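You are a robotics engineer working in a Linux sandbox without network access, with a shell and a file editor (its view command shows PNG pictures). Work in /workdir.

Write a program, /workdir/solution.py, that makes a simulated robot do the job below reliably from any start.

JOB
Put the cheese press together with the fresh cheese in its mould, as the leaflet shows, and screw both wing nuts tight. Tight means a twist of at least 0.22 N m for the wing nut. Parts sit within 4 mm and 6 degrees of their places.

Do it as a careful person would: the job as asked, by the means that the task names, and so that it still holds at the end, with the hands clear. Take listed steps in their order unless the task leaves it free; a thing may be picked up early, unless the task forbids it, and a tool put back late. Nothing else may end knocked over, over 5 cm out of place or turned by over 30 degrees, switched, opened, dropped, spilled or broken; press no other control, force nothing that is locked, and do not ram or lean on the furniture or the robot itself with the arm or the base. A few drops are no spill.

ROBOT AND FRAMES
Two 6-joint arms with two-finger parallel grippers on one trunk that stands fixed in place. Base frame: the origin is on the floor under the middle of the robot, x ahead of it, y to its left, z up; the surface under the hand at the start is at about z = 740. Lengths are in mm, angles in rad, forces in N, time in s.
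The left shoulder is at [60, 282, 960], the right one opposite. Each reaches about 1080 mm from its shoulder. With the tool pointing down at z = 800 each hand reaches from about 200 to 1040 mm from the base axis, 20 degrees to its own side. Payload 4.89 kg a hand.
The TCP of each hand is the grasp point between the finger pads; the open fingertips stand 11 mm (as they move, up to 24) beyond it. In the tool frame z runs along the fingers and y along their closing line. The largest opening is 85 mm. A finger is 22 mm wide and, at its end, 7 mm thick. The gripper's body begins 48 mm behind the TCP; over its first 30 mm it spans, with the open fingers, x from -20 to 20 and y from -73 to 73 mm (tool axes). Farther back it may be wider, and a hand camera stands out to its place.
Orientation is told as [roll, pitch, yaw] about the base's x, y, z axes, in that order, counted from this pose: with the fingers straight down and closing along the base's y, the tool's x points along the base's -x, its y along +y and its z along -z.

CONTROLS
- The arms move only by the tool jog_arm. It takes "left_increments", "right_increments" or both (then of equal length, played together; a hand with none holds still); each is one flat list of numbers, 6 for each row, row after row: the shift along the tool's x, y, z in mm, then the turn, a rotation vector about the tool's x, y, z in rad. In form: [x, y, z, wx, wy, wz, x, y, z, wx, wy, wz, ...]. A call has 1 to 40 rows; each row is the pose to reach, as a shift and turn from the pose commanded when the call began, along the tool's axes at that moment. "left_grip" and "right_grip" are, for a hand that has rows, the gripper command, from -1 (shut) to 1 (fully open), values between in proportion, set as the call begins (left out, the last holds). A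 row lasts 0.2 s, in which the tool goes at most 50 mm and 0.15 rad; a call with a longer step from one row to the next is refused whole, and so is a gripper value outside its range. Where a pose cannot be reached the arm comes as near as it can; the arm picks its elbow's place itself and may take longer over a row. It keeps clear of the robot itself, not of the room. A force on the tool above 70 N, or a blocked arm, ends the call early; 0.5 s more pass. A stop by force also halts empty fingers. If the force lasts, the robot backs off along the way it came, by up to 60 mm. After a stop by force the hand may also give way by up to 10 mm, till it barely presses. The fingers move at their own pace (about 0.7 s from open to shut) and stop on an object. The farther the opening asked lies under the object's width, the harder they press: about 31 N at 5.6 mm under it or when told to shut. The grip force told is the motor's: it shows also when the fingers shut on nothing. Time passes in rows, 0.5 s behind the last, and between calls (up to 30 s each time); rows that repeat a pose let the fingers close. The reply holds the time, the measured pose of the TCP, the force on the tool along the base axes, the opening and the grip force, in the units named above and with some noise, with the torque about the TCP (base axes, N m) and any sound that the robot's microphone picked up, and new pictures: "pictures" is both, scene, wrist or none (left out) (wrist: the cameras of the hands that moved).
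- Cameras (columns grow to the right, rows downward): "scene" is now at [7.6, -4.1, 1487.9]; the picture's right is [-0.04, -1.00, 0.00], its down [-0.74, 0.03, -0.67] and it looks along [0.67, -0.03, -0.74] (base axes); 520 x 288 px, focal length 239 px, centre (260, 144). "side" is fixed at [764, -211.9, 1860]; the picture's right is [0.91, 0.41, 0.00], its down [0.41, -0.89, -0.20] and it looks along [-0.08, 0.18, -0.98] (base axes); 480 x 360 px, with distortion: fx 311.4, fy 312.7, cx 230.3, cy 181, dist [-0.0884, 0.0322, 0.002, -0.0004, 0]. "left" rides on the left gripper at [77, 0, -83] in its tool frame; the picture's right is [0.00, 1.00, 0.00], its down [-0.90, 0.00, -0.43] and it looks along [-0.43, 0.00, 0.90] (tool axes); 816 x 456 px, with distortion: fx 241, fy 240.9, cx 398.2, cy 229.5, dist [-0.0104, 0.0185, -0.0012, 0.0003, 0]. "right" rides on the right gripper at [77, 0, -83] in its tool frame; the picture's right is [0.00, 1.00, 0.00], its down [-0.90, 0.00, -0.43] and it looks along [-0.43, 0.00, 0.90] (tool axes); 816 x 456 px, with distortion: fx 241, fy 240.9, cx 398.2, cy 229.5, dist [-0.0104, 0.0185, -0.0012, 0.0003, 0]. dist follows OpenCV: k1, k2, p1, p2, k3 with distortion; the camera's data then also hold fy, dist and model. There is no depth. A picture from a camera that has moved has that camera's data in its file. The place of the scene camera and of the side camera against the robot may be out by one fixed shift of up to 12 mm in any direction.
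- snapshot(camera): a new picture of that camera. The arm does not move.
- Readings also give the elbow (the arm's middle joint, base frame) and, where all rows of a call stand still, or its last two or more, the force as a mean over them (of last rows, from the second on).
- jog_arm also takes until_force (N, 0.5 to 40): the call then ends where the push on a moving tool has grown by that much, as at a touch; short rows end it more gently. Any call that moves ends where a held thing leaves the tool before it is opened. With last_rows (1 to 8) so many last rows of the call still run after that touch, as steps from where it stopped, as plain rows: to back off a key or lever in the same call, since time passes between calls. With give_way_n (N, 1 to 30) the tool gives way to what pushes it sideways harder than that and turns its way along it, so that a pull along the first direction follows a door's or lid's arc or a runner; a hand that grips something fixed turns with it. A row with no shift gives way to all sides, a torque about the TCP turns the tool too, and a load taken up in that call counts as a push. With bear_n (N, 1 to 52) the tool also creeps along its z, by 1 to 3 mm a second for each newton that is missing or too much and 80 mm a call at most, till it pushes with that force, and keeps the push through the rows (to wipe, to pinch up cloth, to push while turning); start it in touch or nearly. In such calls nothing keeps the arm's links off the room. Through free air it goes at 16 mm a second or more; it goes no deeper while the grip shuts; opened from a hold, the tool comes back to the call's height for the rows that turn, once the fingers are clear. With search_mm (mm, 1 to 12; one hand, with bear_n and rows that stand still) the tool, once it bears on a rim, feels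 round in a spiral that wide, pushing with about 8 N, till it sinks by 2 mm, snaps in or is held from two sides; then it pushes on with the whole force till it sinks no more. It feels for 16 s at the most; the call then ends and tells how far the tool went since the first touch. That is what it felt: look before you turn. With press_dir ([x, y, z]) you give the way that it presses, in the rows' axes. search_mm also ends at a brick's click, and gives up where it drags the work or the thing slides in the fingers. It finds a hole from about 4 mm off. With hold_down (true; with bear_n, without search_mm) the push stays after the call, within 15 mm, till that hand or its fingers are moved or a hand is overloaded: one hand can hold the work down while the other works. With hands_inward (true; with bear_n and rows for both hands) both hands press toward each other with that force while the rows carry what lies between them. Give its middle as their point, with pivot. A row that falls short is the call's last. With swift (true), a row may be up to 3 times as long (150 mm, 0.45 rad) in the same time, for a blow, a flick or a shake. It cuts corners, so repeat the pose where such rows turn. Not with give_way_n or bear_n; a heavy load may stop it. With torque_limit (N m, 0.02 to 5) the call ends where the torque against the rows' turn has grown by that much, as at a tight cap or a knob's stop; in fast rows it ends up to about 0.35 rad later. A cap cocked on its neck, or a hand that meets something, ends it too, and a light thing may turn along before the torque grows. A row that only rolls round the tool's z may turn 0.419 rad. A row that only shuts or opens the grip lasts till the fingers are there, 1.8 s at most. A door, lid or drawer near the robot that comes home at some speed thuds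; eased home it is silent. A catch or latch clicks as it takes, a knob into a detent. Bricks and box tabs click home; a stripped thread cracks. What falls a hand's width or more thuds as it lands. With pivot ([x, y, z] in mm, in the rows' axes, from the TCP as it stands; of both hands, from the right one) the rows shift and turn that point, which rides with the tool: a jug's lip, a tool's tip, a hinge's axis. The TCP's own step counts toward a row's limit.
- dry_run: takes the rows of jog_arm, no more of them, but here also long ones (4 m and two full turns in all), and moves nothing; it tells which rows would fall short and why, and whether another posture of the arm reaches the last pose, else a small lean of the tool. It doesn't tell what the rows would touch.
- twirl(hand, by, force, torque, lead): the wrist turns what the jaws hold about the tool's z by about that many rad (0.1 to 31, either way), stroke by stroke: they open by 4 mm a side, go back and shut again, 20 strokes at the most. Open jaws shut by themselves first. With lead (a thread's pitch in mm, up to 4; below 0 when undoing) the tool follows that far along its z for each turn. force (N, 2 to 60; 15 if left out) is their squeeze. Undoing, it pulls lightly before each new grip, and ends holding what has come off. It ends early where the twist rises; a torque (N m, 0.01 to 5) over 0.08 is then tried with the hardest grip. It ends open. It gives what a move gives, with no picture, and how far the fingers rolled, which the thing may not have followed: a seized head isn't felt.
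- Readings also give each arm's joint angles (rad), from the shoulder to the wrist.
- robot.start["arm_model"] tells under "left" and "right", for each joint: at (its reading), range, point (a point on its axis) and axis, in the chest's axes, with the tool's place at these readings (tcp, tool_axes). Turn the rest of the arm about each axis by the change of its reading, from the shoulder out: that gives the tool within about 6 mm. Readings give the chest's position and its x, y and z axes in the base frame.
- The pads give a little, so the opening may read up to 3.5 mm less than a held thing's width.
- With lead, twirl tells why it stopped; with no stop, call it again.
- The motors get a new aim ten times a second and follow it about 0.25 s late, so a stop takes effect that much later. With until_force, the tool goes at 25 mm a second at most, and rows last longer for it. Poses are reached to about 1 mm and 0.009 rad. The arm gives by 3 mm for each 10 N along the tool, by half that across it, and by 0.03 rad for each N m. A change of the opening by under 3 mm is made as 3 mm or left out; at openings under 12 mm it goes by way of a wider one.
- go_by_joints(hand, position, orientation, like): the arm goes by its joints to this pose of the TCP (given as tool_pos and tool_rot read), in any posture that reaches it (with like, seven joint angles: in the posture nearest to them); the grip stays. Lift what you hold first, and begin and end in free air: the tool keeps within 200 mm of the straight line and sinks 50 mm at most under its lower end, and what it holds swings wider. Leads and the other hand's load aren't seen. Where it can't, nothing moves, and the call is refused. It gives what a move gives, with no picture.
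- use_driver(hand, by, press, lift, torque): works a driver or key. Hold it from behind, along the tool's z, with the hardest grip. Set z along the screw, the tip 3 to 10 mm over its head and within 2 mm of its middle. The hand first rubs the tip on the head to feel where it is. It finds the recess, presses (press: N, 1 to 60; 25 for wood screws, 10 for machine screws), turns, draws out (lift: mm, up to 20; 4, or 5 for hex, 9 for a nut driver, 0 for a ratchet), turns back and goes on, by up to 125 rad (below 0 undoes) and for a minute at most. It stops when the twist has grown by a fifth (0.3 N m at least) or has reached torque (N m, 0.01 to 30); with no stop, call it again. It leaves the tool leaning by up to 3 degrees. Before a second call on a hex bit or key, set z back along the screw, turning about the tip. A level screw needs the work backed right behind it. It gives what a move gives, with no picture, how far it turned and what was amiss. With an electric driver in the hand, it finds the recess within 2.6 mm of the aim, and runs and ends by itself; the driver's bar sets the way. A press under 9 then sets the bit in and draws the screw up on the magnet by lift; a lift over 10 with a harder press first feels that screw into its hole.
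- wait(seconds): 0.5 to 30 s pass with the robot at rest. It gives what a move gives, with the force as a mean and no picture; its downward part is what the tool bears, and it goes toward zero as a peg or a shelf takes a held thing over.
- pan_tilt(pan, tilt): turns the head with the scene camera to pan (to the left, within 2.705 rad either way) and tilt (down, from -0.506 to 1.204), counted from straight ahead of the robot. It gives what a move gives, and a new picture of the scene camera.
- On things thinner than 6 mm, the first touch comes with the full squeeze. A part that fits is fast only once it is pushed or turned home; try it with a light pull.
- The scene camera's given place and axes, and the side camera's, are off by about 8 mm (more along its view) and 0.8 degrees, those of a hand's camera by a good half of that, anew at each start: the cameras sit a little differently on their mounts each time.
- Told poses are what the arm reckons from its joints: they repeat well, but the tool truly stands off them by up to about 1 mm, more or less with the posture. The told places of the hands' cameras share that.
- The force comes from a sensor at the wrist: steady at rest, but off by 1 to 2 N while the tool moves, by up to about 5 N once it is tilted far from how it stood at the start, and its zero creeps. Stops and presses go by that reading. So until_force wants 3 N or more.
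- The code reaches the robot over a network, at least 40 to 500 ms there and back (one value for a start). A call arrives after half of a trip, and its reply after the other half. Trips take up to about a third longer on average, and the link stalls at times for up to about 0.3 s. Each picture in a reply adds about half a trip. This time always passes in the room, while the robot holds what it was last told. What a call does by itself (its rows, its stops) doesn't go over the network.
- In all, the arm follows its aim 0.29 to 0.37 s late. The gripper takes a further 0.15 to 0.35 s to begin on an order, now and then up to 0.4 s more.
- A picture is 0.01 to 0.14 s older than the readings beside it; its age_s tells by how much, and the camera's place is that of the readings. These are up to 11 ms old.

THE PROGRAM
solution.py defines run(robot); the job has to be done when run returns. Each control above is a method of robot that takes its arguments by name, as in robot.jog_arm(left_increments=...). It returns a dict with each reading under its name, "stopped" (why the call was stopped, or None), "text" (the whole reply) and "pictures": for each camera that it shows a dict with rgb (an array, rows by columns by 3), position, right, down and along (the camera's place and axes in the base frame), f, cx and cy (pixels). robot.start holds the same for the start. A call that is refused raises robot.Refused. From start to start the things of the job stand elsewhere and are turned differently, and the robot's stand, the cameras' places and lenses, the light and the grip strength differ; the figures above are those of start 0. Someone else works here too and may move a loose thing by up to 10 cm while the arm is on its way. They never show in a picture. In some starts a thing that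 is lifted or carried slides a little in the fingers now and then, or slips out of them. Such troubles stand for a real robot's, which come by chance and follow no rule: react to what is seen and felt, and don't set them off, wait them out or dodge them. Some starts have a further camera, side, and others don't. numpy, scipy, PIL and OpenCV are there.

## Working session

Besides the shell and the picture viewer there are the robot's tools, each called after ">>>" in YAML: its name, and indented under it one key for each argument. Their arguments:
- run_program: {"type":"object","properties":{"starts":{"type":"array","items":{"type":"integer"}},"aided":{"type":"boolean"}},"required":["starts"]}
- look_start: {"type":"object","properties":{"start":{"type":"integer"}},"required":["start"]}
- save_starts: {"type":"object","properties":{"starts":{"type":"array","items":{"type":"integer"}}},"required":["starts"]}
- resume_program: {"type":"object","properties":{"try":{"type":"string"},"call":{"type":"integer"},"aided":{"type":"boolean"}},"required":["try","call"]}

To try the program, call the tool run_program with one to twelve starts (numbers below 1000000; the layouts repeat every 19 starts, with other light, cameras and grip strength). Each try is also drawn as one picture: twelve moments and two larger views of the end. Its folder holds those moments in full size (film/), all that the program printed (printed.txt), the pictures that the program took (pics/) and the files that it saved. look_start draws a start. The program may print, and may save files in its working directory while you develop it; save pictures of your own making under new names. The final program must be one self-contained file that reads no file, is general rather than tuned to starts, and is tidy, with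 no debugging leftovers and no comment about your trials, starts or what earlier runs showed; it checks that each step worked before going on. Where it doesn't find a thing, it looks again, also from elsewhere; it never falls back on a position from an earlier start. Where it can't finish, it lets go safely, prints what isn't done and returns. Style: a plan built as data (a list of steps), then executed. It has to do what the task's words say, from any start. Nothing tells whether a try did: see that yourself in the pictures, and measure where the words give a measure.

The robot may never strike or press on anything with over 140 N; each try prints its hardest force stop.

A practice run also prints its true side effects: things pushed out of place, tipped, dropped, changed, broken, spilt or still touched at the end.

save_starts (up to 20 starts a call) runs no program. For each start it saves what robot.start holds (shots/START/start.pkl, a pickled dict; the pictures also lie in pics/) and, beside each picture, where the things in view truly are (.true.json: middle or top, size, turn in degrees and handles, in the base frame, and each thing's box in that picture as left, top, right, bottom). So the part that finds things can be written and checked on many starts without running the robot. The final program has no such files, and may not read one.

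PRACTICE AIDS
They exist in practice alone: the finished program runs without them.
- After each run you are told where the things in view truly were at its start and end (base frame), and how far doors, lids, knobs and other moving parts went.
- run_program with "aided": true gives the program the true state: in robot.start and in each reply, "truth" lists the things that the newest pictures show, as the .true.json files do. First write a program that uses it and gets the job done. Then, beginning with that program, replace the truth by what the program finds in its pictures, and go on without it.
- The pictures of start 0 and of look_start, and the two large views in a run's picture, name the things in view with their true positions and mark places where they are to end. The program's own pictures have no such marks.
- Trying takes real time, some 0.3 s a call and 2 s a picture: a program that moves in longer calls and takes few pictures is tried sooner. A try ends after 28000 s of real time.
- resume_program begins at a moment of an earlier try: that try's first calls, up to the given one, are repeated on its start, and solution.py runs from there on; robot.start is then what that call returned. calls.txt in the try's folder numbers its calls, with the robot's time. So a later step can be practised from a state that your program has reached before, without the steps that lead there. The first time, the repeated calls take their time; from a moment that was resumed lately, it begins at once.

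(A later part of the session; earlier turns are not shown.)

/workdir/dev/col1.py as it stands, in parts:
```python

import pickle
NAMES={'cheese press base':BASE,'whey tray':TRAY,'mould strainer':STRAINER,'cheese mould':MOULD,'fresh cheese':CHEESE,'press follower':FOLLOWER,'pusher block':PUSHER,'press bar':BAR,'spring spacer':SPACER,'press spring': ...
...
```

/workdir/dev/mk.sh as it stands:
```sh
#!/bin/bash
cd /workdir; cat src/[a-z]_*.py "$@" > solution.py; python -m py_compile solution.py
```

>>> run_program:
  starts: [20,21,24,26]
  aided: true

```text
start 20: the program ran to its end; ended at 146 s after 62 calls; force stops 0; side effects: none; picture: runs/019_start20/film.png
truly, at the start (base frame, mm): cheese press base middle [565.0, -25.0, 858.0], turned 93.0 degrees; whey tray middle [762.0, -98.0, 750.0], turned -121.0 degrees; mould strainer middle [566.0, 162.0, 749.0], turned -2.0 degrees; cheese mould middle [684.0, 314.0, 772.0], turned -100.0 degrees; fresh cheese middle [694.0, 38.0, 761.0], turned -96.0 degrees; press follower middle [812.0, 224.0, 757.0], turned -131.0 degrees; pusher block middle [644.0, -234.0, 763.0], turned -79.0 degrees; press bar middle [499.0, -308.0, 749.0], turned -89.0 degrees; spring spacer middle [568.0, -294.0, 747.0], turned 85.0 degrees; press spring middle [654.0, -516.0, 759.0], turned -128.0 degrees; brass collar middle [638.0, -376.0, 744.0], turned 143.0 degrees; spring spacer middle [644.0, -173.0, 747.0], turned 168.0 degrees; press spring middle [658.0, -577.0, 759.0], turned -30.0 degrees; brass collar middle [617.0, -462.0, 744.0], turned 101.0 degrees; wing nut middle [554.0, -486.0, 749.0], turned -46.0 degrees; wing nut middle [510.0, -566.0, 749.0], turned -165.0 degrees
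truly, at the end (base frame, mm): cheese press base middle [565.0, -25.0, 858.0], turned 93.0 degrees; whey tray middle [762.0, -98.0, 750.0], turned -121.0 degrees; mould strainer middle [566.0, 162.0, 749.0], turned -2.0 degrees; cheese mould middle [684.0, 314.0, 772.0], turned -100.0 degrees; fresh cheese middle [694.0, 38.0, 761.0], turned -96.0 degrees; press follower middle [812.0, 224.0, 757.0], turned -131.0 degrees; pusher block middle [644.0, -234.0, 763.0], turned -79.0 degrees; press bar middle [499.0, -308.0, 749.0], turned -89.0 degrees; spring spacer middle [568.0, -294.0, 747.0], turned 85.0 degrees; press spring middle [654.0, -516.0, 759.0], turned -128.0 degrees; brass collar middle [638.0, -376.0, 744.0], turned 143.0 degrees; spring spacer middle [644.0, -173.0, 747.0], turned 168.0 degrees; press spring middle [658.0, -577.0, 759.0], turned -30.0 degrees; brass collar middle [617.0, -462.0, 744.0], turned 101.0 degrees; wing nut middle [554.0, -486.0, 749.0], turned -46.0 degrees; wing nut middle [510.0, -566.0, 749.0], turned -165.0 degrees
[ 660. -110.  740.] 0.0
survey left 7.9 [-0.2  0.1 -0.7] [2. 3. 0.]
survey left 11.9 [ 0.  -0.5  0.5] [ 3.  -2.   0.2]
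survey left 15.7 [ 0.  -0.5  0.6] [-0. -1.  2.]
survey left 19.4 [0.3 0.6 0.4] [-2.  -2.   1.8]
survey left 22.8 [-0.1 -0.2 -0.3] [-4.  -2.  -1.5]
survey left 28.0 [-0.7  0.5  0.3] [-3.7  2.  -4.9]
survey left 31.0 [0.  0.  0.3] [-2.4  1.   2. ]
survey right 39.9 [ 0.2  0.5 -0.4] [-7. -2.  0.]
survey right 43.8 [ 0.3 -0.1  0.4] [-0.   4.  -1.2]
survey right 47.6 [-0.3  0.1 -0.2] [ 4. -2. -2.]
survey right 51.3 [-0.2  0.1 -0.3] [0.  0.  5.2]
survey right 54.7 [-0.2  0.2 -0.3] [0.  1.  3.5]
survey right 59.9 [-0.3 -0.5 -0.1] [ 0.4  1.  -5. ]
survey right 63.1 [-0.1  0.3  0.4] [ 0.4 -1.  -2. ]
no look spring
no look wing nut
no look spring
no look wing nut
collar right 73.4 [ 0.7 -0.2  0.5] [2.  3.  1.4]
collar right 79.2 [ 0.2  0.1 -0.1] [ 2.   0.  -0.8]
bar right 83.8 [-0.1 -0.4 -0.2] [-5.  3.  2.]
spacer right 89.6 [-0.1 -0.1 -0.4] [-2.   0.   5.6]
pusher block right 94.9 [ 0.1 -0.3  0. ] [-1.  -4.  -6.5]
spacer right 104.0 [-0.1  0.3  0.3] [-3.   2.  -0.2]
press base right 108.2 [-0.2 -0.5 -0.2] [-0.  -5.   2.6]
mould left 119.0 [ 0.   0.1 -0.2] [ 2.  -2.  -2.8]
follower left 122.0 [ 0.1  0.  -0.5] [4.  5.  1.2]
strainer left 125.8 [-0.2  0.3  0.5] [ 2.  -0.   1.7]
cheese left 130.2 [ 0.2 -0.4 -0.2] [ 1.   0.  -2.8]
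press base left 134.2 [0.9 0.3 0.5] [0.  0.  6.4]
whey tray left 137.8 [-0.9 -0.7 -0.3] [-3.   5.  -4.2]

start 21: the program ran to its end; ended at 144 s after 64 calls; force stops 0; side effects: none; picture: runs/019_start21/film.png
truly, at the start (base frame, mm): cheese press base middle [739.0, -9.0, 858.0], turned 1.0 degrees; whey tray middle [589.0, 250.0, 750.0], turned -80.0 degrees; mould strainer middle [560.0, 378.0, 749.0], turned -107.0 degrees; cheese mould middle [773.0, 358.0, 772.0], turned -37.0 degrees; fresh cheese middle [771.0, 131.0, 768.0], turned 119.0 degrees; press follower middle [888.0, 326.0, 757.0], turned 34.0 degrees; pusher block middle [682.0, -265.0, 763.0], turned -62.0 degrees; press bar middle [527.0, -243.0, 749.0], turned 83.0 degrees; spring spacer middle [663.0, -133.0, 747.0], turned 140.0 degrees; press spring middle [560.0, -107.0, 759.0], turned -163.0 degrees; brass collar middle [620.0, -405.0, 744.0], turned -85.0 degrees; spring spacer middle [549.0, 11.0, 747.0], turned -145.0 degrees; press spring middle [569.0, -404.0, 759.0], turned 114.0 degrees; brass collar middle [684.0, -408.0, 744.0], turned -148.0 degrees; wing nut middle [696.0, -454.0, 749.0], turned -178.0 degrees; wing nut middle [591.0, -511.0, 749.0], turned -41.0 degrees
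truly, at the end (base frame, mm): cheese press base middle [739.0, -9.0, 858.0], turned 1.0 degrees; whey tray middle [589.0, 250.0, 750.0], turned -80.0 degrees; mould strainer middle [560.0, 378.0, 749.0], turned -107.0 degrees; cheese mould middle [773.0, 358.0, 772.0], turned -37.0 degrees; fresh cheese middle [771.0, 131.0, 768.0], turned 119.0 degrees; press follower middle [888.0, 326.0, 757.0], turned 34.0 degrees; pusher block middle [682.0, -265.0, 763.0], turned -62.0 degrees; press bar middle [527.0, -243.0, 749.0], turned 83.0 degrees; spring spacer middle [663.0, -133.0, 747.0], turned 140.0 degrees; press spring middle [560.0, -107.0, 759.0], turned -163.0 degrees; brass collar middle [620.0, -405.0, 744.0], turned -85.0 degrees; spring spacer middle [549.0, 11.0, 747.0], turned -145.0 degrees; press spring middle [569.0, -404.0, 759.0], turned 114.0 degrees; brass collar middle [684.0, -408.0, 744.0], turned -148.0 degrees; wing nut middle [696.0, -454.0, 749.0], turned -178.0 degrees; wing nut middle [591.0, -511.0, 749.0], turned -41.0 degrees
[710. -70. 740.] 0.0
survey left 8.5 [-0.1  0.3 -0.1] [ 3. -2. -0.]
survey left 12.3 [-0.5  0.1  0. ] [ 4.  -3.  -1.8]
survey left 15.9 [ 0.3 -0.2  0.5] [-2. -2.  3.]
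survey left 19.5 [ 0.4 -0.1 -0.3] [ 1.   0.  -0.2]
survey left 22.7 [ 0.2 -0.3 -0.3] [ 2.   0.  -1.5]
survey left 27.7 [-0.2  0.3  0.6] [ 0.9 -0.   2.3]
survey left 30.4 [-0.5 -0.6 -0.3] [-1.2 -1.  -3.9]
survey right 39.4 [ 0.3 -0.5  0.2] [4. 1. 0.]
survey right 43.2 [-0.5  0.1  0. ] [-2.   2.  -2.2]
survey right 46.8 [ 0.4  0.  -0.1] [0. 2. 4.]
survey right 50.4 [-0.2  0.2  0.2] [-0.   2.  -1.8]
survey right 53.6 [-0.1  0.1  0.2] [6.  3.  1.5]
survey right 58.6 [ 0.  -0.3 -0.7] [-2.6  1.  -5. ]
survey right 61.7 [-0.3  0.9 -0.1] [-1.6  1.  -2. ]
no look wing nut
no look wing nut
collar right 71.3 [-0.2  0.  -1.2] [-2.  -2.   1.9]
collar right 76.1 [-0.7  0.   0.4] [-2. -2.  2.]
spring right 78.3 [ 0.  -0.2  0.2] [-4.  -2.  -2.5]
pusher block right 81.0 [0.2 0.2 0.2] [ 2.  -2.   4.2]
bar right 83.8 [ 0.1 -0.2  0.1] [ 2.  -0.   2.4]
spacer right 88.9 [-0.3  0.2  0.2] [-0.   2.  -4.1]
spring right 94.3 [-0.1  0.1  0.3] [0.  2.  0.2]
press base right 100.8 [ 0.2 -0.6 -0.1] [-0.  -2.   1.8]
strainer left 111.4 [-0.3  0.5  0.1] [ 5.  -0.   0.2]
mould left 114.5 [-0.5  1.   0.2] [ 4.   0.  -3.2]
no look follower
whey tray left 118.1 [-0.1 -0.6 -0.4] [-2.  -2.   3.7]
cheese left 126.2 [0.2 0.1 0.5] [-0.  -2.   0.4]
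spacer left 132.6 [-0.1  0.1  0.1] [-2.   4.  -0.7]
press base left 137.3 [ 0.2  0.8 -0.2] [0.  0.  1.4]

start 24: the program ran to its end; ended at 177 s after 68 calls; force stops 0; side effects: none; picture: runs/019_start24/film.png
truly, at the start (base frame, mm): cheese press base middle [755.0, -35.0, 858.0], turned 91.0 degrees; whey tray middle [548.0, 94.0, 750.0], turned -115.0 degrees; mould strainer middle [528.0, 339.0, 749.0], turned -105.0 degrees; cheese mould middle [677.0, 280.0, 772.0], turned 122.0 degrees; fresh cheese middle [695.0, 165.0, 771.0], turned -92.0 degrees; press follower middle [794.0, 286.0, 757.0], turned -141.0 degrees; pusher block middle [482.0, -497.0, 763.0], turned 68.0 degrees; press bar middle [506.0, -115.0, 749.0], turned 86.0 degrees; spring spacer middle [616.0, -487.0, 747.0], turned 135.0 degrees; press spring middle [551.0, -587.0, 759.0], turned -111.0 degrees; brass collar middle [523.0, -368.0, 744.0], turned 116.0 degrees; spring spacer middle [599.0, -41.0, 747.0], turned -175.0 degrees; press spring middle [489.0, -287.0, 759.0], turned -166.0 degrees; brass collar middle [656.0, -199.0, 744.0], turned 90.0 degrees; wing nut middle [604.0, -395.0, 749.0], turned 72.0 degrees; wing nut middle [609.0, -195.0, 749.0], turned -95.0 degrees
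truly, at the end (base frame, mm): cheese press base middle [755.0, -35.0, 858.0], turned 91.0 degrees; whey tray middle [548.0, 94.0, 750.0], turned -115.0 degrees; mould strainer middle [528.0, 339.0, 749.0], turned -105.0 degrees; cheese mould middle [677.0, 280.0, 772.0], turned 122.0 degrees; fresh cheese middle [695.0, 165.0, 771.0], turned -92.0 degrees; press follower middle [794.0, 286.0, 757.0], turned -141.0 degrees; pusher block middle [482.0, -497.0, 763.0], turned 68.0 degrees; press bar middle [506.0, -115.0, 749.0], turned 86.0 degrees; spring spacer middle [616.0, -487.0, 747.0], turned 135.0 degrees; press spring middle [551.0, -587.0, 759.0], turned -111.0 degrees; brass collar middle [523.0, -368.0, 744.0], turned 116.0 degrees; spring spacer middle [599.0, -41.0, 747.0], turned -175.0 degrees; press spring middle [489.0, -287.0, 759.0], turned -166.0 degrees; brass collar middle [656.0, -199.0, 744.0], turned 90.0 degrees; wing nut middle [604.0, -395.0, 749.0], turned 72.0 degrees; wing nut middle [609.0, -195.0, 749.0], turned -95.0 degrees
[ 665. -120.  740.] 0.0
survey left 8.3 [0.1 0.3 0. ] [ 0. -2. -0.]
survey left 13.0 [-0.1 -0.2 -0.6] [-5.  -5.  -1.8]
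survey left 17.5 [-0.1 -0.3 -0.2] [2. 2. 2.]
survey left 21.9 [ 0.1 -0.4 -0.1] [ 0.  -5.  -1.2]
survey left 25.9 [ 0.2  0.  -0.1] [-1.   3.  -2.5]
survey left 31.7 [-0.3  0.8  0.5] [-0.7  2.   1.4]
survey left 35.1 [-0.2 -0.4  0.2] [-2.4 -2.   2. ]
survey right 44.6 [-0.3 -0.4 -0.6] [4. 3. 0.]
survey right 49.2 [0.1 0.1 0.2] [-2.   4.   3.8]
survey right 53.6 [0.4 0.2 0.3] [2. 4. 0.]
survey right 58.0 [ 0.1 -0.2 -0.1] [ 5.  -2.  -1.8]
survey right 62.1 [ 0.1 -0.1  0. ] [3.  3.  0.5]
survey right 67.9 [-0.6 -0.1  0.2] [-2.3 -0.  -1.4]
survey right 71.8 [0.5 0.  0.2] [ 1.2 -2.   3.9]
no look spring
pusher block right 81.5 [-0.3  0.5 -0.3] [ 2.  -0.   0.5]
no look spacer
wing nut right 90.2 [-0.2  0.   0. ] [-0.   3.  -0.9]
collar right 93.5 [-0.2  0.   0.3] [-0.   2.  -2.7]
spring right 99.7 [ 0.2 -0.7  0.2] [-4.   5.   0.6]
collar right 104.0 [0.3 0.4 0.5] [-2.   3.   0.4]
wing nut right 110.4 [-0.3 -0.4  0. ] [-4.   4.  -0.4]
press base right 115.1 [ 0.   0.3 -0.9] [-2.  2. -4.]
strainer left 127.9 [0.5 0.1 0. ] [-4.   2.   0.5]
follower left 133.3 [ 0.3 -0.4  0.1] [-1.   2.  -1.9]
mould left 136.9 [-0.3  0.3  0.6] [-1.   1.  -1.2]
cheese left 140.5 [0.5 0.  0.3] [ 4. -0.  3.]
whey tray left 146.2 [-0.5  0.3  0.8] [-0.  -3.   0.1]
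press base left 157.0 [ 0.1  0.  -0.1] [-3.  2.  0.]
spacer left 166.0 [0.3 0.3 0. ] [ 2.   2.  -3.7]
bar left 169.8 [ 0.  -0.1  0.1] [ 0.  -4.  -0.9]

start 26: the program ran to its end; ended at 134 s after 63 calls; force stops 0; side effects: none; picture: runs/019_start26/film.png
truly, at the start (base frame, mm): cheese press base middle [715.0, -174.0, 858.0], turned 164.0 degrees; whey tray middle [535.0, 36.0, 750.0], turned -127.0 degrees; mould strainer middle [577.0, 213.0, 749.0], turned 129.0 degrees; cheese mould middle [707.0, 169.0, 772.0], turned -114.0 degrees; fresh cheese middle [783.0, 71.0, 761.0], turned 17.0 degrees; press follower middle [769.0, 274.0, 757.0], turned 141.0 degrees; pusher block middle [493.0, -139.0, 763.0], turned 162.0 degrees; press bar middle [480.0, -444.0, 749.0], turned -89.0 degrees; spring spacer middle [543.0, -397.0, 747.0], turned -46.0 degrees; press spring middle [506.0, -706.0, 759.0], turned 85.0 degrees; brass collar middle [535.0, -584.0, 744.0], turned -120.0 degrees; spring spacer middle [485.0, -624.0, 747.0], turned 163.0 degrees; press spring middle [568.0, -308.0, 759.0], turned 35.0 degrees; brass collar middle [623.0, -557.0, 744.0], turned 64.0 degrees; wing nut middle [508.0, -223.0, 749.0], turned 118.0 degrees; wing nut middle [628.0, -641.0, 749.0], turned 99.0 degrees
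truly, at the end (base frame, mm): cheese press base middle [715.0, -174.0, 858.0], turned 164.0 degrees; whey tray middle [535.0, 36.0, 750.0], turned -127.0 degrees; mould strainer middle [577.0, 213.0, 749.0], turned 129.0 degrees; cheese mould middle [707.0, 169.0, 772.0], turned -114.0 degrees; fresh cheese middle [783.0, 71.0, 761.0], turned 17.0 degrees; press follower middle [769.0, 274.0, 757.0], turned 141.0 degrees; pusher block middle [493.0, -139.0, 763.0], turned 162.0 degrees; press bar middle [480.0, -444.0, 749.0], turned -89.0 degrees; spring spacer middle [543.0, -397.0, 747.0], turned -46.0 degrees; press spring middle [506.0, -706.0, 759.0], turned 85.0 degrees; brass collar middle [535.0, -584.0, 744.0], turned -120.0 degrees; spring spacer middle [485.0, -624.0, 747.0], turned 163.0 degrees; press spring middle [568.0, -308.0, 759.0], turned 35.0 degrees; brass collar middle [623.0, -557.0, 744.0], turned 64.0 degrees; wing nut middle [508.0, -223.0, 749.0], turned 118.0 degrees; wing nut middle [628.0, -641.0, 749.0], turned 99.0 degrees
[ 667.9 -214.7  740. ] 0.017453292519943295
survey left 8.7 [-0.3  0.5  0.1] [ 2.4  3.  -2. ]
survey left 12.5 [ 0.2 -0.1  0.6] [-2.  -2.   3.2]
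survey left 16.1 [0.2 0.  0.1] [-3. -2.  0.]
survey left 19.6 [ 0.2 -0.2  0.1] [-4.  -2.   1.8]
survey left 22.8 [ 0.1 -0.1  0.1] [ 0.   0.  -1.5]
survey left 27.8 [ 0.2  0.3 -0.2] [ 2.3  3.  -4.9]
survey left 30.8 [-0.4 -0.2 -0.5] [ 1.4 -1.   2.9]
survey right 39.8 [ 0.3  1.2 -0.5] [ 1.2 -3.   3.9]
survey right 43.6 [-0.6 -0.  -0.3] [-2.   2.  -0.2]
survey right 47.1 [ 0.5 -0.2 -0.4] [0. 2. 3.]
survey right 50.7 [-0.4  0.3 -0.1] [0.  2.  3.2]
skip -40 230 -160
survey right 53.9 [0.  0.2 0.7] [-0.6 -2.  -5. ]
survey right 56.9 [-0.   0.6 -0.7] [-2.  0.  0.]
no look spring
no look wing nut
spacer right 64.9 [-0.7 -0.5 -0.2] [-0.   2.  -4.1]
collar right 67.4 [ 0.1 -0.4  0. ] [ 0.  -5.  -0.7]
collar right 70.3 [ 0.2  0.  -0.1] [ 4.  -1.  -1.2]
bar right 73.5 [-0.4 -0.7 -0.2] [0.  0.  4.6]
spacer right 76.1 [-1.   0.1 -0.7] [-4.  -0.  -3.3]
spring right 81.1 [ 0.3  0.  -0.1] [-2.   0.   3.4]
wing nut right 90.3 [0.5 0.1 0. ] [-4.   5.   1.7]
press base right 94.0 [-0.8  0.   0. ] [ 0.  -2.  -0.9]
follower left 105.0 [-0.1  0.3  0. ] [-0.   3.  -0.6]
strainer left 112.4 [-0.7 -0.3 -0.4] [0.  1.  1.8]
mould left 115.4 [-0.1  0.1 -0.1] [-2.   5.  -4.2]
cheese left 119.8 [ 0.1  0.4 -0.1] [-3.  -4.   2.1]
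whey tray left 125.6 [ 0.2 -0.1 -0.3] [ 2.   0.  -1.7]
pusher block left 128.2 [ 0.2 -0.3 -0.7] [0.  0.  2.1]
no look press base
```

```bash
cd /workdir; ls runs | tail -4; cat runs/019*/printed.txt; du -sh runs/019*; df -h /workdir | tail -1
```

```text
019_start20
019_start21
019_start24
019_start26
[ 660. -110.  740.] 0.0
survey left 7.9 [-0.2  0.1 -0.7] [2. 3. 0.]
survey left 11.9 [ 0.  -0.5  0.5] [ 3.  -2.   0.2]
survey left 15.7 [ 0.  -0.5  0.6] [-0. -1.  2.]
survey left 19.4 [0.3 0.6 0.4] [-2.  -2.   1.8]
survey left 22.8 [-0.1 -0.2 -0.3] [-4.  -2.  -1.5]
survey left 28.0 [-0.7  0.5  0.3] [-3.7  2.  -4.9]
survey left 31.0 [0.  0.  0.3] [-2.4  1.   2. ]
survey right 39.9 [ 0.2  0.5 -0.4] [-7. -2.  0.]
survey right 43.8 [ 0.3 -0.1  0.4] [-0.   4.  -1.2]
survey right 47.6 [-0.3  0.1 -0.2] [ 4. -2. -2.]
survey right 51.3 [-0.2  0.1 -0.3] [0.  0.  5.2]
survey right 54.7 [-0.2  0.2 -0.3] [0.  1.  3.5]
survey right 59.9 [-0.3 -0.5 -0.1] [ 0.4  1.  -5. ]
survey right 63.1 [-0.1  0.3  0.4] [ 0.4 -1.  -2. ]
no look spring
no look wing nut
no look spring
no look wing nut
collar right 73.4 [ 0.7 -0.2  0.5] [2.  3.  1.4]
collar right 79.2 [ 0.2  0.1 -0.1] [ 2.   0.  -0.8]
bar right 83.8 [-0.1 -0.4 -0.2] [-5.  3.  2.]
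spacer right 89.6 [-0.1 -0.1 -0.4] [-2.   0.   5.6]
pusher block right 94.9 [ 0.1 -0.3  0. ] [-1.  -4.  -6.5]
spacer right 104.0 [-0.1  0.3  0.3] [-3.   2.  -0.2]
press base right 108.2 [-0.2 -0.5 -0.2] [-0.  -5.   2.6]
mould left 119.0 [ 0.   0.1 -0.2] [ 2.  -2.  -2.8]
follower left 122.0 [ 0.1  0.  -0.5] [4.  5.  1.2]
strainer left 125.8 [-0.2  0.3  0.5] [ 2.  -0.   1.7]
cheese left 130.2 [ 0.2 -0.4 -0.2] [ 1.   0.  -2.8]
press base left 134.2 [0.9 0.3 0.5] [0.  0.  6.4]
whey tray left 137.8 [-0.9 -0.7 -0.3] [-3.   5.  -4.2]
[710. -70. 740.] 0.0
survey left 8.5 [-0.1  0.3 -0.1] [ 3. -2. -0.]
survey left 12.3 [-0.5  0.1  0. ] [ 4.  -3.  -1.8]
survey left 15.9 [ 0.3 -0.2  0.5] [-2. -2.  3.]
survey left 19.5 [ 0.4 -0.1 -0.3] [ 1.   0.  -0.2]
survey left 22.7 [ 0.2 -0.3 -0.3] [ 2.   0.  -1.5]
survey left 27.7 [-0.2  0.3  0.6] [ 0.9 -0.   2.3]
survey left 30.4 [-0.5 -0.6 -0.3] [-1.2 -1.  -3.9]
survey right 39.4 [ 0.3 -0.5  0.2] [4. 1. 0.]
survey right 43.2 [-0.5  0.1  0. ] [-2.   2.  -2.2]
survey right 46.8 [ 0.4  0.  -0.1] [0. 2. 4.]
survey right 50.4 [-0.2  0.2  0.2] [-0.   2.  -1.8]
survey right 53.6 [-0.1  0.1  0.2] [6.  3.  1.5]
survey right 58.6 [ 0.  -0.3 -0.7] [-2.6  1.  -5. ]
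survey right 61.7 [-0.3  0.9 -0.1] [-1.6  1.  -2. ]
no look wing nut
no look wing nut
collar right 71.3 [-0.2  0.  -1.2] [-2.  -2.   1.9]
collar right 76.1 [-0.7  0.   0.4] [-2. -2.  2.]
spring right 78.3 [ 0.  -0.2  0.2] [-4.  -2.  -2.5]
pusher block right 81.0 [0.2 0.2 0.2] [ 2.  -2.   4.2]
bar right 83.8 [ 0.1 -0.2  0.1] [ 2.  -0.   2.4]
spacer right 88.9 [-0.3  0.2  0.2] [-0.   2.  -4.1]
spring right 94.3 [-0.1  0.1  0.3] [0.  2.  0.2]
press base right 100.8 [ 0.2 -0.6 -0.1] [-0.  -2.   1.8]
strainer left 111.4 [-0.3  0.5  0.1] [ 5.  -0.   0.2]
mould left 114.5 [-0.5  1.   0.2] [ 4.   0.  -3.2]
no look follower
whey tray left 118.1 [-0.1 -0.6 -0.4] [-2.  -2.   3.7]
cheese left 126.2 [0.2 0.1 0.5] [-0.  -2.   0.4]
spacer left 132.6 [-0.1  0.1  0.1] [-2.   4.  -0.7]
press base left 137.3 [ 0.2  0.8 -0.2] [0.  0.  1.4]
[ 665. -120.  740.] 0.0
survey left 8.3 [0.1 0.3 0. ] [ 0. -2. -0.]
survey left 13.0 [-0.1 -0.2 -0.6] [-5.  -5.  -1.8]
survey left 17.5 [-0.1 -0.3 -0.2] [2. 2. 2.]
survey left 21.9 [ 0.1 -0.4 -0.1] [ 0.  -5.  -1.2]
survey left 25.9 [ 0.2  0.  -0.1] [-1.   3.  -2.5]
survey left 31.7 [-0.3  0.8  0.5] [-0.7  2.   1.4]
survey left 35.1 [-0.2 -0.4  0.2] [-2.4 -2.   2. ]
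survey right 44.6 [-0.3 -0.4 -0.6] [4. 3. 0.]
survey right 49.2 [0.1 0.1 0.2] [-2.   4.   3.8]
survey right 53.6 [0.4 0.2 0.3] [2. 4. 0.]
survey right 58.0 [ 0.1 -0.2 -0.1] [ 5.  -2.  -1.8]
survey right 62.1 [ 0.1 -0.1  0. ] [3.  3.  0.5]
survey right 67.9 [-0.6 -0.1  0.2] [-2.3 -0.  -1.4]
survey right 71.8 [0.5 0.  0.2] [ 1.2 -2.   3.9]
no look spring
pusher block right 81.5 [-0.3  0.5 -0.3] [ 2.  -0.   0.5]
no look spacer
wing nut right 90.2 [-0.2  0.   0. ] [-0.   3.  -0.9]
collar right 93.5 [-0.2  0.   0.3] [-0.   2.  -2.7]
spring right 99.7 [ 0.2 -0.7  0.2] [-4.   5.   0.6]
collar right 104.0 [0.3 0.4 0.5] [-2.   3.   0.4]
wing nut right 110.4 [-0.3 -0.4  0. ] [-4.   4.  -0.4]
press base right 115.1 [ 0.   0.3 -0.9] [-2.  2. -4.]
strainer left 127.9 [0.5 0.1 0. ] [-4.   2.   0.5]
follower left 133.3 [ 0.3 -0.4  0.1] [-1.   2.  -1.9]
mould left 136.9 [-0.3  0.3  0.6] [-1.   1.  -1.2]
cheese left 140.5 [0.5 0.  0.3] [ 4. -0.  3.]
whey tray left 146.2 [-0.5  0.3  0.8] [-0.  -3.   0.1]
press base left 157.0 [ 0.1  0.  -0.1] [-3.  2.  0.]
spacer left 166.0 [0.3 0.3 0. ] [ 2.   2.  -3.7]
bar left 169.8 [ 0.  -0.1  0.1] [ 0.  -4.  -0.9]
[ 667.9 -214.7  740. ] 0.017453292519943295
survey left 8.7 [-0.3  0.5  0.1] [ 2.4  3.  -2. ]
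survey left 12.5 [ 0.2 -0.1  0.6] [-2.  -2.   3.2]
survey left 16.1 [0.2 0.  0.1] [-3. -2.  0.]
survey left 19.6 [ 0.2 -0.2  0.1] [-4.  -2.   1.8]
survey left 22.8 [ 0.1 -0.1  0.1] [ 0.   0.  -1.5]
survey left 27.8 [ 0.2  0.3 -0.2] [ 2.3  3.  -4.9]
survey left 30.8 [-0.4 -0.2 -0.5] [ 1.4 -1.   2.9]
survey right 39.8 [ 0.3  1.2 -0.5] [ 1.2 -3.   3.9]
survey right 43.6 [-0.6 -0.  -0.3] [-2.   2.  -0.2]
survey right 47.1 [ 0.5 -0.2 -0.4] [0. 2. 3.]
survey right 50.7 [-0.4  0.3 -0.1] [0.  2.  3.2]
skip -40 230 -160
survey right 53.9 [0.  0.2 0.7] [-0.6 -2.  -5. ]
survey right 56.9 [-0.   0.6 -0.7] [-2.  0.  0.]
no look spring
no look wing nut
spacer right 64.9 [-0.7 -0.5 -0.2] [-0.   2.  -4.1]
collar right 67.4 [ 0.1 -0.4  0. ] [ 0.  -5.  -0.7]
collar right 70.3 [ 0.2  0.  -0.1] [ 4.  -1.  -1.2]
bar right 73.5 [-0.4 -0.7 -0.2] [0.  0.  4.6]
spacer right 76.1 [-1.   0.1 -0.7] [-4.  -0.  -3.3]
spring right 81.1 [ 0.3  0.  -0.1] [-2.   0.   3.4]
wing nut right 90.3 [0.5 0.1 0. ] [-4.   5.   1.7]
press base right 94.0 [-0.8  0.   0. ] [ 0.  -2.  -0.9]
follower left 105.0 [-0.1  0.3  0. ] [-0.   3.  -0.6]
strainer left 112.4 [-0.7 -0.3 -0.4] [0.  1.  1.8]
mould left 115.4 [-0.1  0.1 -0.1] [-2.   5.  -4.2]
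cheese left 119.8 [ 0.1  0.4 -0.1] [-3.  -4.   2.1]
whey tray left 125.6 [ 0.2 -0.1 -0.3] [ 2.   0.  -1.7]
pusher block left 128.2 [ 0.2 -0.3 -0.7] [0.  0.  2.1]
no look press base
51M	runs/019_start20
53M	runs/019_start21
52M	runs/019_start24
52M	runs/019_start26
/dev/vda        252G  1.9G   80G   3% /
```

```bash
cd /workdir; sed -i 's|^import pickle$|import pickle\ndef print(*a): open("log.txt","a").write(" ".join(map(str,a))+"\\n")|' dev/col1.py; dev/mk.sh dev/col1.py
```

```text
(no output)
```

>>> run_program:
  starts: [19,23,25,28,32,33,36]
  aided: true

```text
start 19: the program ran to its end; ended at 150 s after 63 calls; force stops 0; side effects: none; picture: runs/020_start19/film.png
truly, at the start (base frame, mm): cheese press base middle [656.0, 26.0, 858.0], turned -92.0 degrees; whey tray middle [510.0, 240.0, 750.0], turned 108.0 degrees; mould strainer middle [557.0, 424.0, 749.0], turned 1.0 degrees; cheese mould middle [779.0, 424.0, 772.0], turned -50.0 degrees; fresh cheese middle [634.0, 234.0, 768.0], turned 109.0 degrees; press follower middle [821.0, 142.0, 757.0], turned -160.0 degrees; pusher block middle [526.0, -291.0, 763.0], turned -12.0 degrees; press bar middle [506.0, -84.0, 749.0], turned 83.0 degrees; spring spacer middle [649.0, -256.0, 747.0], turned -176.0 degrees; press spring middle [602.0, -129.0, 759.0], turned -169.0 degrees; brass collar middle [518.0, -394.0, 744.0], turned -38.0 degrees; spring spacer middle [605.0, -449.0, 747.0], turned 38.0 degrees; press spring middle [787.0, -9.0, 759.0], turned 156.0 degrees; brass collar middle [522.0, -466.0, 744.0], turned -50.0 degrees; wing nut middle [586.0, -186.0, 749.0], turned 87.0 degrees; wing nut middle [636.0, -323.0, 749.0], turned -37.0 degrees
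truly, at the end (base frame, mm): cheese press base middle [656.0, 26.0, 858.0], turned -92.0 degrees; whey tray middle [510.0, 240.0, 750.0], turned 108.0 degrees; mould strainer middle [557.0, 424.0, 749.0], turned 1.0 degrees; cheese mould middle [779.0, 424.0, 772.0], turned -50.0 degrees; fresh cheese middle [634.0, 234.0, 768.0], turned 109.0 degrees; press follower middle [821.0, 142.0, 757.0], turned -160.0 degrees; pusher block middle [526.0, -291.0, 763.0], turned -12.0 degrees; press bar middle [506.0, -84.0, 749.0], turned 83.0 degrees; spring spacer middle [649.0, -256.0, 747.0], turned -176.0 degrees; press spring middle [602.0, -129.0, 759.0], turned -169.0 degrees; brass collar middle [518.0, -394.0, 744.0], turned -38.0 degrees; spring spacer middle [605.0, -449.0, 747.0], turned 38.0 degrees; press spring middle [787.0, -9.0, 759.0], turned 156.0 degrees; brass collar middle [522.0, -466.0, 744.0], turned -50.0 degrees; wing nut middle [586.0, -186.0, 749.0], turned 87.0 degrees; wing nut middle [636.0, -323.0, 749.0], turned -37.0 degrees

start 23: the program ran to its end; ended at 158 s after 67 calls; force stops 0; side effects: none; picture: runs/020_start23/film.png
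truly, at the start (base frame, mm): cheese press base middle [732.0, 44.0, 858.0], turned -44.0 degrees; whey tray middle [542.0, 277.0, 750.0], turned -90.0 degrees; mould strainer middle [637.0, 418.0, 749.0], turned 175.0 degrees; cheese mould middle [824.0, 245.0, 772.0], turned 39.0 degrees; fresh cheese middle [513.0, 141.0, 761.0], turned 9.0 degrees; press follower middle [823.0, 386.0, 757.0], turned -7.0 degrees; pusher block middle [525.0, 31.0, 763.0], turned 51.0 degrees; press bar middle [523.0, -230.0, 749.0], turned -82.0 degrees; spring spacer middle [637.0, -167.0, 747.0], turned 166.0 degrees; press spring middle [462.0, -227.0, 759.0], turned -120.0 degrees; brass collar middle [462.0, 60.0, 744.0], turned -173.0 degrees; spring spacer middle [616.0, -118.0, 747.0], turned -1.0 degrees; press spring middle [530.0, -79.0, 759.0], turned -31.0 degrees; brass collar middle [622.0, -323.0, 744.0], turned -85.0 degrees; wing nut middle [562.0, -492.0, 749.0], turned -6.0 degrees; wing nut middle [625.0, -268.0, 749.0], turned -14.0 degrees
truly, at the end (base frame, mm): cheese press base middle [732.0, 44.0, 858.0], turned -44.0 degrees; whey tray middle [542.0, 277.0, 750.0], turned -90.0 degrees; mould strainer middle [637.0, 418.0, 749.0], turned 175.0 degrees; cheese mould middle [824.0, 245.0, 772.0], turned 39.0 degrees; fresh cheese middle [513.0, 141.0, 761.0], turned 9.0 degrees; press follower middle [823.0, 386.0, 757.0], turned -7.0 degrees; pusher block middle [525.0, 31.0, 763.0], turned 51.0 degrees; press bar middle [523.0, -230.0, 749.0], turned -82.0 degrees; spring spacer middle [637.0, -167.0, 747.0], turned 166.0 degrees; press spring middle [488.0, -285.0, 759.0], turned -119.0 degrees; brass collar middle [462.0, 60.0, 744.0],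 turned -173.0 degrees; spring spacer middle [616.0, -118.0, 747.0], turned -1.0 degrees; press spring middle [530.0, -79.0, 759.0], turned -31.0 degrees; brass collar middle [622.0, -323.0, 744.0], turned -85.0 degrees; wing nut middle [562.0, -492.0, 749.0], turned -6.0 degrees; wing nut middle [625.0, -268.0, 749.0], turned -14.0 degrees

start 25: the program ran to its end; ended at 136 s after 66 calls; force stops 0; side effects: none; picture: runs/020_start25/film.png
truly, at the start (base frame, mm): cheese press base middle [700.0, -15.0, 858.0], turned -90.0 degrees; whey tray middle [589.0, 231.0, 750.0], turned -105.0 degrees; mould strainer middle [658.0, 384.0, 749.0], turned 166.0 degrees; cheese mould middle [892.0, 383.0, 772.0], turned 148.0 degrees; fresh cheese middle [778.0, 337.0, 761.0], turned 136.0 degrees; press follower middle [864.0, 154.0, 757.0], turned -45.0 degrees; pusher block middle [844.0, -10.0, 763.0], turned -176.0 degrees; press bar middle [513.0, -421.0, 749.0], turned 90.0 degrees; spring spacer middle [584.0, 36.0, 747.0], turned -129.0 degrees; press spring middle [503.0, -180.0, 759.0], turned 151.0 degrees; brass collar middle [636.0, -167.0, 744.0], turned -87.0 degrees; spring spacer middle [536.0, -266.0, 747.0], turned -13.0 degrees; press spring middle [578.0, -334.0, 759.0], turned -146.0 degrees; brass collar middle [587.0, -147.0, 744.0], turned -170.0 degrees; wing nut middle [652.0, -489.0, 749.0], turned 85.0 degrees; wing nut middle [591.0, -265.0, 749.0], turned 10.0 degrees
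truly, at the end (base frame, mm): cheese press base middle [700.0, -15.0, 858.0], turned -90.0 degrees; whey tray middle [589.0, 231.0, 750.0], turned -105.0 degrees; mould strainer middle [658.0, 384.0, 749.0], turned 166.0 degrees; cheese mould middle [892.0, 383.0, 772.0], turned 148.0 degrees; fresh cheese middle [778.0, 337.0, 761.0], turned 136.0 degrees; press follower middle [864.0, 154.0, 757.0], turned -45.0 degrees; pusher block middle [844.0, -10.0, 763.0], turned -176.0 degrees; press bar middle [513.0, -421.0, 749.0], turned 90.0 degrees; spring spacer middle [584.0, 36.0, 747.0], turned -129.0 degrees; press spring middle [503.0, -180.0, 759.0], turned 151.0 degrees; brass collar middle [636.0, -167.0, 744.0], turned -87.0 degrees; spring spacer middle [536.0, -266.0, 747.0], turned -13.0 degrees; press spring middle [578.0, -334.0, 759.0], turned -146.0 degrees; brass collar middle [587.0, -147.0, 744.0], turned -170.0 degrees; wing nut middle [652.0, -489.0, 749.0], turned 85.0 degrees; wing nut middle [591.0, -265.0, 749.0], turned 10.0 degrees

start 28: the program ran to its end; ended at 150 s after 64 calls; force stops 0; side effects: none; picture: runs/020_start28/film.png
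truly, at the start (base frame, mm): cheese press base middle [762.0, -109.0, 858.0], turned -141.0 degrees; whey tray middle [572.0, 121.0, 750.0], turned -127.0 degrees; mould strainer middle [573.0, 275.0, 749.0], turned -172.0 degrees; cheese mould middle [760.0, 312.0, 772.0], turned -38.0 degrees; fresh cheese middle [699.0, 128.0, 771.0], turned 8.0 degrees; press follower middle [810.0, 208.0, 757.0], turned 103.0 degrees; pusher block middle [611.0, -361.0, 763.0], turned -139.0 degrees; press bar middle [547.0, -397.0, 749.0], turned -90.0 degrees; spring spacer middle [599.0, -102.0, 747.0], turned 93.0 degrees; press spring middle [515.0, -112.0, 759.0], turned -155.0 degrees; brass collar middle [649.0, -583.0, 744.0], turned -146.0 degrees; spring spacer middle [538.0, -205.0, 747.0], turned 11.0 degrees; press spring middle [626.0, -303.0, 759.0], turned -117.0 degrees; brass collar middle [618.0, -483.0, 744.0], turned -169.0 degrees; wing nut middle [557.0, -595.0, 749.0], turned 132.0 degrees; wing nut middle [685.0, -337.0, 749.0], turned -171.0 degrees
truly, at the end (base frame, mm): cheese press base middle [762.0, -109.0, 858.0], turned -141.0 degrees; whey tray middle [572.0, 121.0, 750.0], turned -127.0 degrees; mould strainer middle [573.0, 275.0, 749.0], turned -172.0 degrees; cheese mould middle [760.0, 312.0, 772.0], turned -38.0 degrees; fresh cheese middle [699.0, 128.0, 771.0], turned 8.0 degrees; press follower middle [810.0, 208.0, 757.0], turned 103.0 degrees; pusher block middle [611.0, -361.0, 763.0], turned -139.0 degrees; press bar middle [547.0, -397.0, 749.0], turned -90.0 degrees; spring spacer middle [599.0, -102.0, 747.0], turned 93.0 degrees; press spring middle [515.0, -112.0, 759.0], turned -155.0 degrees; brass collar middle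 [649.0, -583.0, 744.0], turned -146.0 degrees; spring spacer middle [538.0, -205.0, 747.0], turned 11.0 degrees; press spring middle [626.0, -303.0, 759.0], turned -117.0 degrees; brass collar middle [618.0, -483.0, 744.0], turned -169.0 degrees; wing nut middle [557.0, -595.0, 749.0], turned 132.0 degrees; wing nut middle [685.0, -337.0, 749.0], turned -171.0 degrees

start 32: the program ran to its end; ended at 158 s after 66 calls; force stops 0; side effects: none; picture: runs/020_start32/film.png
truly, at the start (base frame, mm): cheese press base middle [586.0, 59.0, 858.0], turned 22.0 degrees; whey tray middle [546.0, 250.0, 750.0], turned -89.0 degrees; mould strainer middle [505.0, 434.0, 749.0], turned 34.0 degrees; cheese mould middle [623.0, 401.0, 772.0], turned -93.0 degrees; fresh cheese middle [812.0, 285.0, 768.0], turned -76.0 degrees; press follower middle [754.0, 388.0, 757.0], turned -86.0 degrees; pusher block middle [617.0, -92.0, 763.0], turned 175.0 degrees; press bar middle [470.0, -200.0, 749.0], turned -91.0 degrees; spring spacer middle [591.0, -426.0, 747.0], turned -14.0 degrees; press spring middle [837.0, -48.0, 759.0], turned -67.0 degrees; brass collar middle [560.0, -88.0, 744.0], turned -154.0 degrees; spring spacer middle [646.0, -261.0, 747.0], turned 29.0 degrees; press spring middle [537.0, -265.0, 759.0], turned 136.0 degrees; brass collar middle [628.0, -165.0, 744.0], turned 109.0 degrees; wing nut middle [529.0, -325.0, 749.0], turned 21.0 degrees; wing nut middle [491.0, -464.0, 749.0], turned 61.0 degrees
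truly, at the end (base frame, mm): cheese press base middle [586.0, 59.0, 858.0], turned 22.0 degrees; whey tray middle [546.0, 250.0, 750.0], turned -89.0 degrees; mould strainer middle [505.0, 434.0, 749.0], turned 34.0 degrees; cheese mould middle [623.0, 401.0, 772.0], turned -93.0 degrees; fresh cheese middle [812.0, 285.0, 768.0], turned -76.0 degrees; press follower middle [754.0, 388.0, 757.0], turned -86.0 degrees; pusher block middle [617.0, -92.0, 763.0], turned 175.0 degrees; press bar middle [470.0, -200.0, 749.0], turned -91.0 degrees; spring spacer middle [591.0, -426.0, 747.0], turned -14.0 degrees; press spring middle [837.0, -48.0, 759.0], turned -67.0 degrees; brass collar middle [560.0, -88.0, 744.0], turned -154.0 degrees; spring spacer middle [646.0, -261.0, 747.0], turned 29.0 degrees; press spring middle [537.0, -265.0, 759.0], turned 136.0 degrees; brass collar middle [628.0, -165.0, 744.0], turned 109.0 degrees; wing nut middle [529.0, -325.0, 749.0], turned 21.0 degrees; wing nut middle [491.0, -464.0, 749.0], turned 61.0 degrees

start 33: the program ran to its end; ended at 148 s after 63 calls; force stops 0; side effects: none; picture: runs/020_start33/film.png
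truly, at the start (base frame, mm): cheese press base middle [658.0, 27.0, 858.0], turned -87.0 degrees; whey tray middle [501.0, -17.0, 750.0], turned 95.0 degrees; mould strainer middle [503.0, 402.0, 749.0], turned -1.0 degrees; cheese mould middle [648.0, 388.0, 772.0], turned -84.0 degrees; fresh cheese middle [820.0, 294.0, 761.0], turned -142.0 degrees; press follower middle [755.0, 424.0, 757.0], turned -142.0 degrees; pusher block middle [506.0, 149.0, 763.0], turned 38.0 degrees; press bar middle [504.0, -204.0, 749.0], turned -92.0 degrees; spring spacer middle [592.0, -214.0, 747.0], turned -142.0 degrees; press spring middle [655.0, -121.0, 759.0], turned -46.0 degrees; brass collar middle [660.0, -293.0, 744.0], turned 78.0 degrees; spring spacer middle [773.0, -48.0, 747.0], turned 111.0 degrees; press spring middle [551.0, -406.0, 759.0], turned 30.0 degrees; brass collar middle [441.0, -213.0, 744.0], turned 74.0 degrees; wing nut middle [516.0, -466.0, 749.0], turned 84.0 degrees; wing nut middle [607.0, -377.0, 749.0], turned -95.0 degrees
truly, at the end (base frame, mm): cheese press base middle [658.0, 27.0, 858.0], turned -87.0 degrees; whey tray middle [501.0, -17.0, 750.0], turned 95.0 degrees; mould strainer middle [503.0, 402.0, 749.0], turned -1.0 degrees; cheese mould middle [648.0, 388.0, 772.0], turned -84.0 degrees; fresh cheese middle [820.0, 294.0, 761.0], turned -142.0 degrees; press follower middle [755.0, 424.0, 757.0], turned -142.0 degrees; pusher block middle [506.0, 149.0, 763.0], turned 38.0 degrees; press bar middle [504.0, -204.0, 749.0], turned -92.0 degrees; spring spacer middle [592.0, -214.0, 747.0], turned -142.0 degrees; press spring middle [655.0, -121.0, 759.0], turned -46.0 degrees; brass collar middle [660.0, -293.0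, 744.0], turned 78.0 degrees; spring spacer middle [773.0, -48.0, 747.0], turned 111.0 degrees; press spring middle [551.0, -406.0, 759.0], turned 30.0 degrees; brass collar middle [441.0, -213.0, 744.0], turned 74.0 degrees; wing nut middle [516.0, -466.0, 749.0], turned 84.0 degrees; wing nut middle [607.0, -377.0, 749.0], turned -95.0 degrees

start 36: the program ran to its end; ended at 143 s after 61 calls; force stops 0; side effects: none; picture: runs/020_start36/film.png
truly, at the start (base frame, mm): cheese press base middle [650.0, 35.0, 858.0], turned -90.0 degrees; whey tray middle [495.0, 112.0, 750.0], turned 97.0 degrees; mould strainer middle [534.0, 431.0, 749.0], turned -26.0 degrees; cheese mould middle [656.0, 427.0, 772.0], turned 121.0 degrees; fresh cheese middle [564.0, 272.0, 761.0], turned 146.0 degrees; press follower middle [869.0, 345.0, 757.0], turned 26.0 degrees; pusher block middle [605.0, 190.0, 763.0], turned -176.0 degrees; press bar middle [481.0, -205.0, 749.0], turned 93.0 degrees; spring spacer middle [832.0, -53.0, 747.0], turned 171.0 degrees; press spring middle [806.0, 24.0, 759.0], turned 51.0 degrees; brass collar middle [558.0, -217.0, 744.0], turned -67.0 degrees; spring spacer middle [547.0, -110.0, 747.0], turned -93.0 degrees; press spring middle [479.0, -12.0, 759.0], turned 57.0 degrees; brass collar middle [499.0, -429.0, 744.0], turned -34.0 degrees; wing nut middle [552.0, -479.0, 749.0], turned 168.0 degrees; wing nut middle [586.0, -395.0, 749.0], turned -116.0 degrees
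truly, at the end (base frame, mm): cheese press base middle [650.0, 35.0, 858.0], turned -90.0 degrees; whey tray middle [495.0, 112.0, 750.0], turned 97.0 degrees; mould strainer middle [534.0, 431.0, 749.0], turned -26.0 degrees; cheese mould middle [656.0, 427.0, 772.0], turned 121.0 degrees; fresh cheese middle [564.0, 272.0, 761.0], turned 146.0 degrees; press follower middle [869.0, 345.0, 757.0], turned 26.0 degrees; pusher block middle [605.0, 190.0, 763.0], turned -176.0 degrees; press bar middle [481.0, -205.0, 749.0], turned 93.0 degrees; spring spacer middle [832.0, -53.0, 747.0], turned 171.0 degrees; press spring middle [806.0, 24.0, 759.0], turned 51.0 degrees; brass collar middle [575.0, -313.0, 744.0], turned -64.0 degrees; spring spacer middle [547.0, -110.0, 747.0], turned -93.0 degrees; press spring middle [479.0, -12.0, 759.0], turned 57.0 degrees; brass collar middle [499.0, -429.0, 744.0], turned -34.0 degrees; wing nut middle [552.0, -479.0, 749.0], turned 168.0 degrees; wing nut middle [586.0, -395.0, 749.0], turned -116.0 degrees
```

```bash
cd /workdir; grep -h -E "moved|trouble|skip" runs/020*/log.txt
```

```text
moved press spring [488.0, -285.0, 759.0]
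moved brass collar [575.0, -313.0, 744.0]
```

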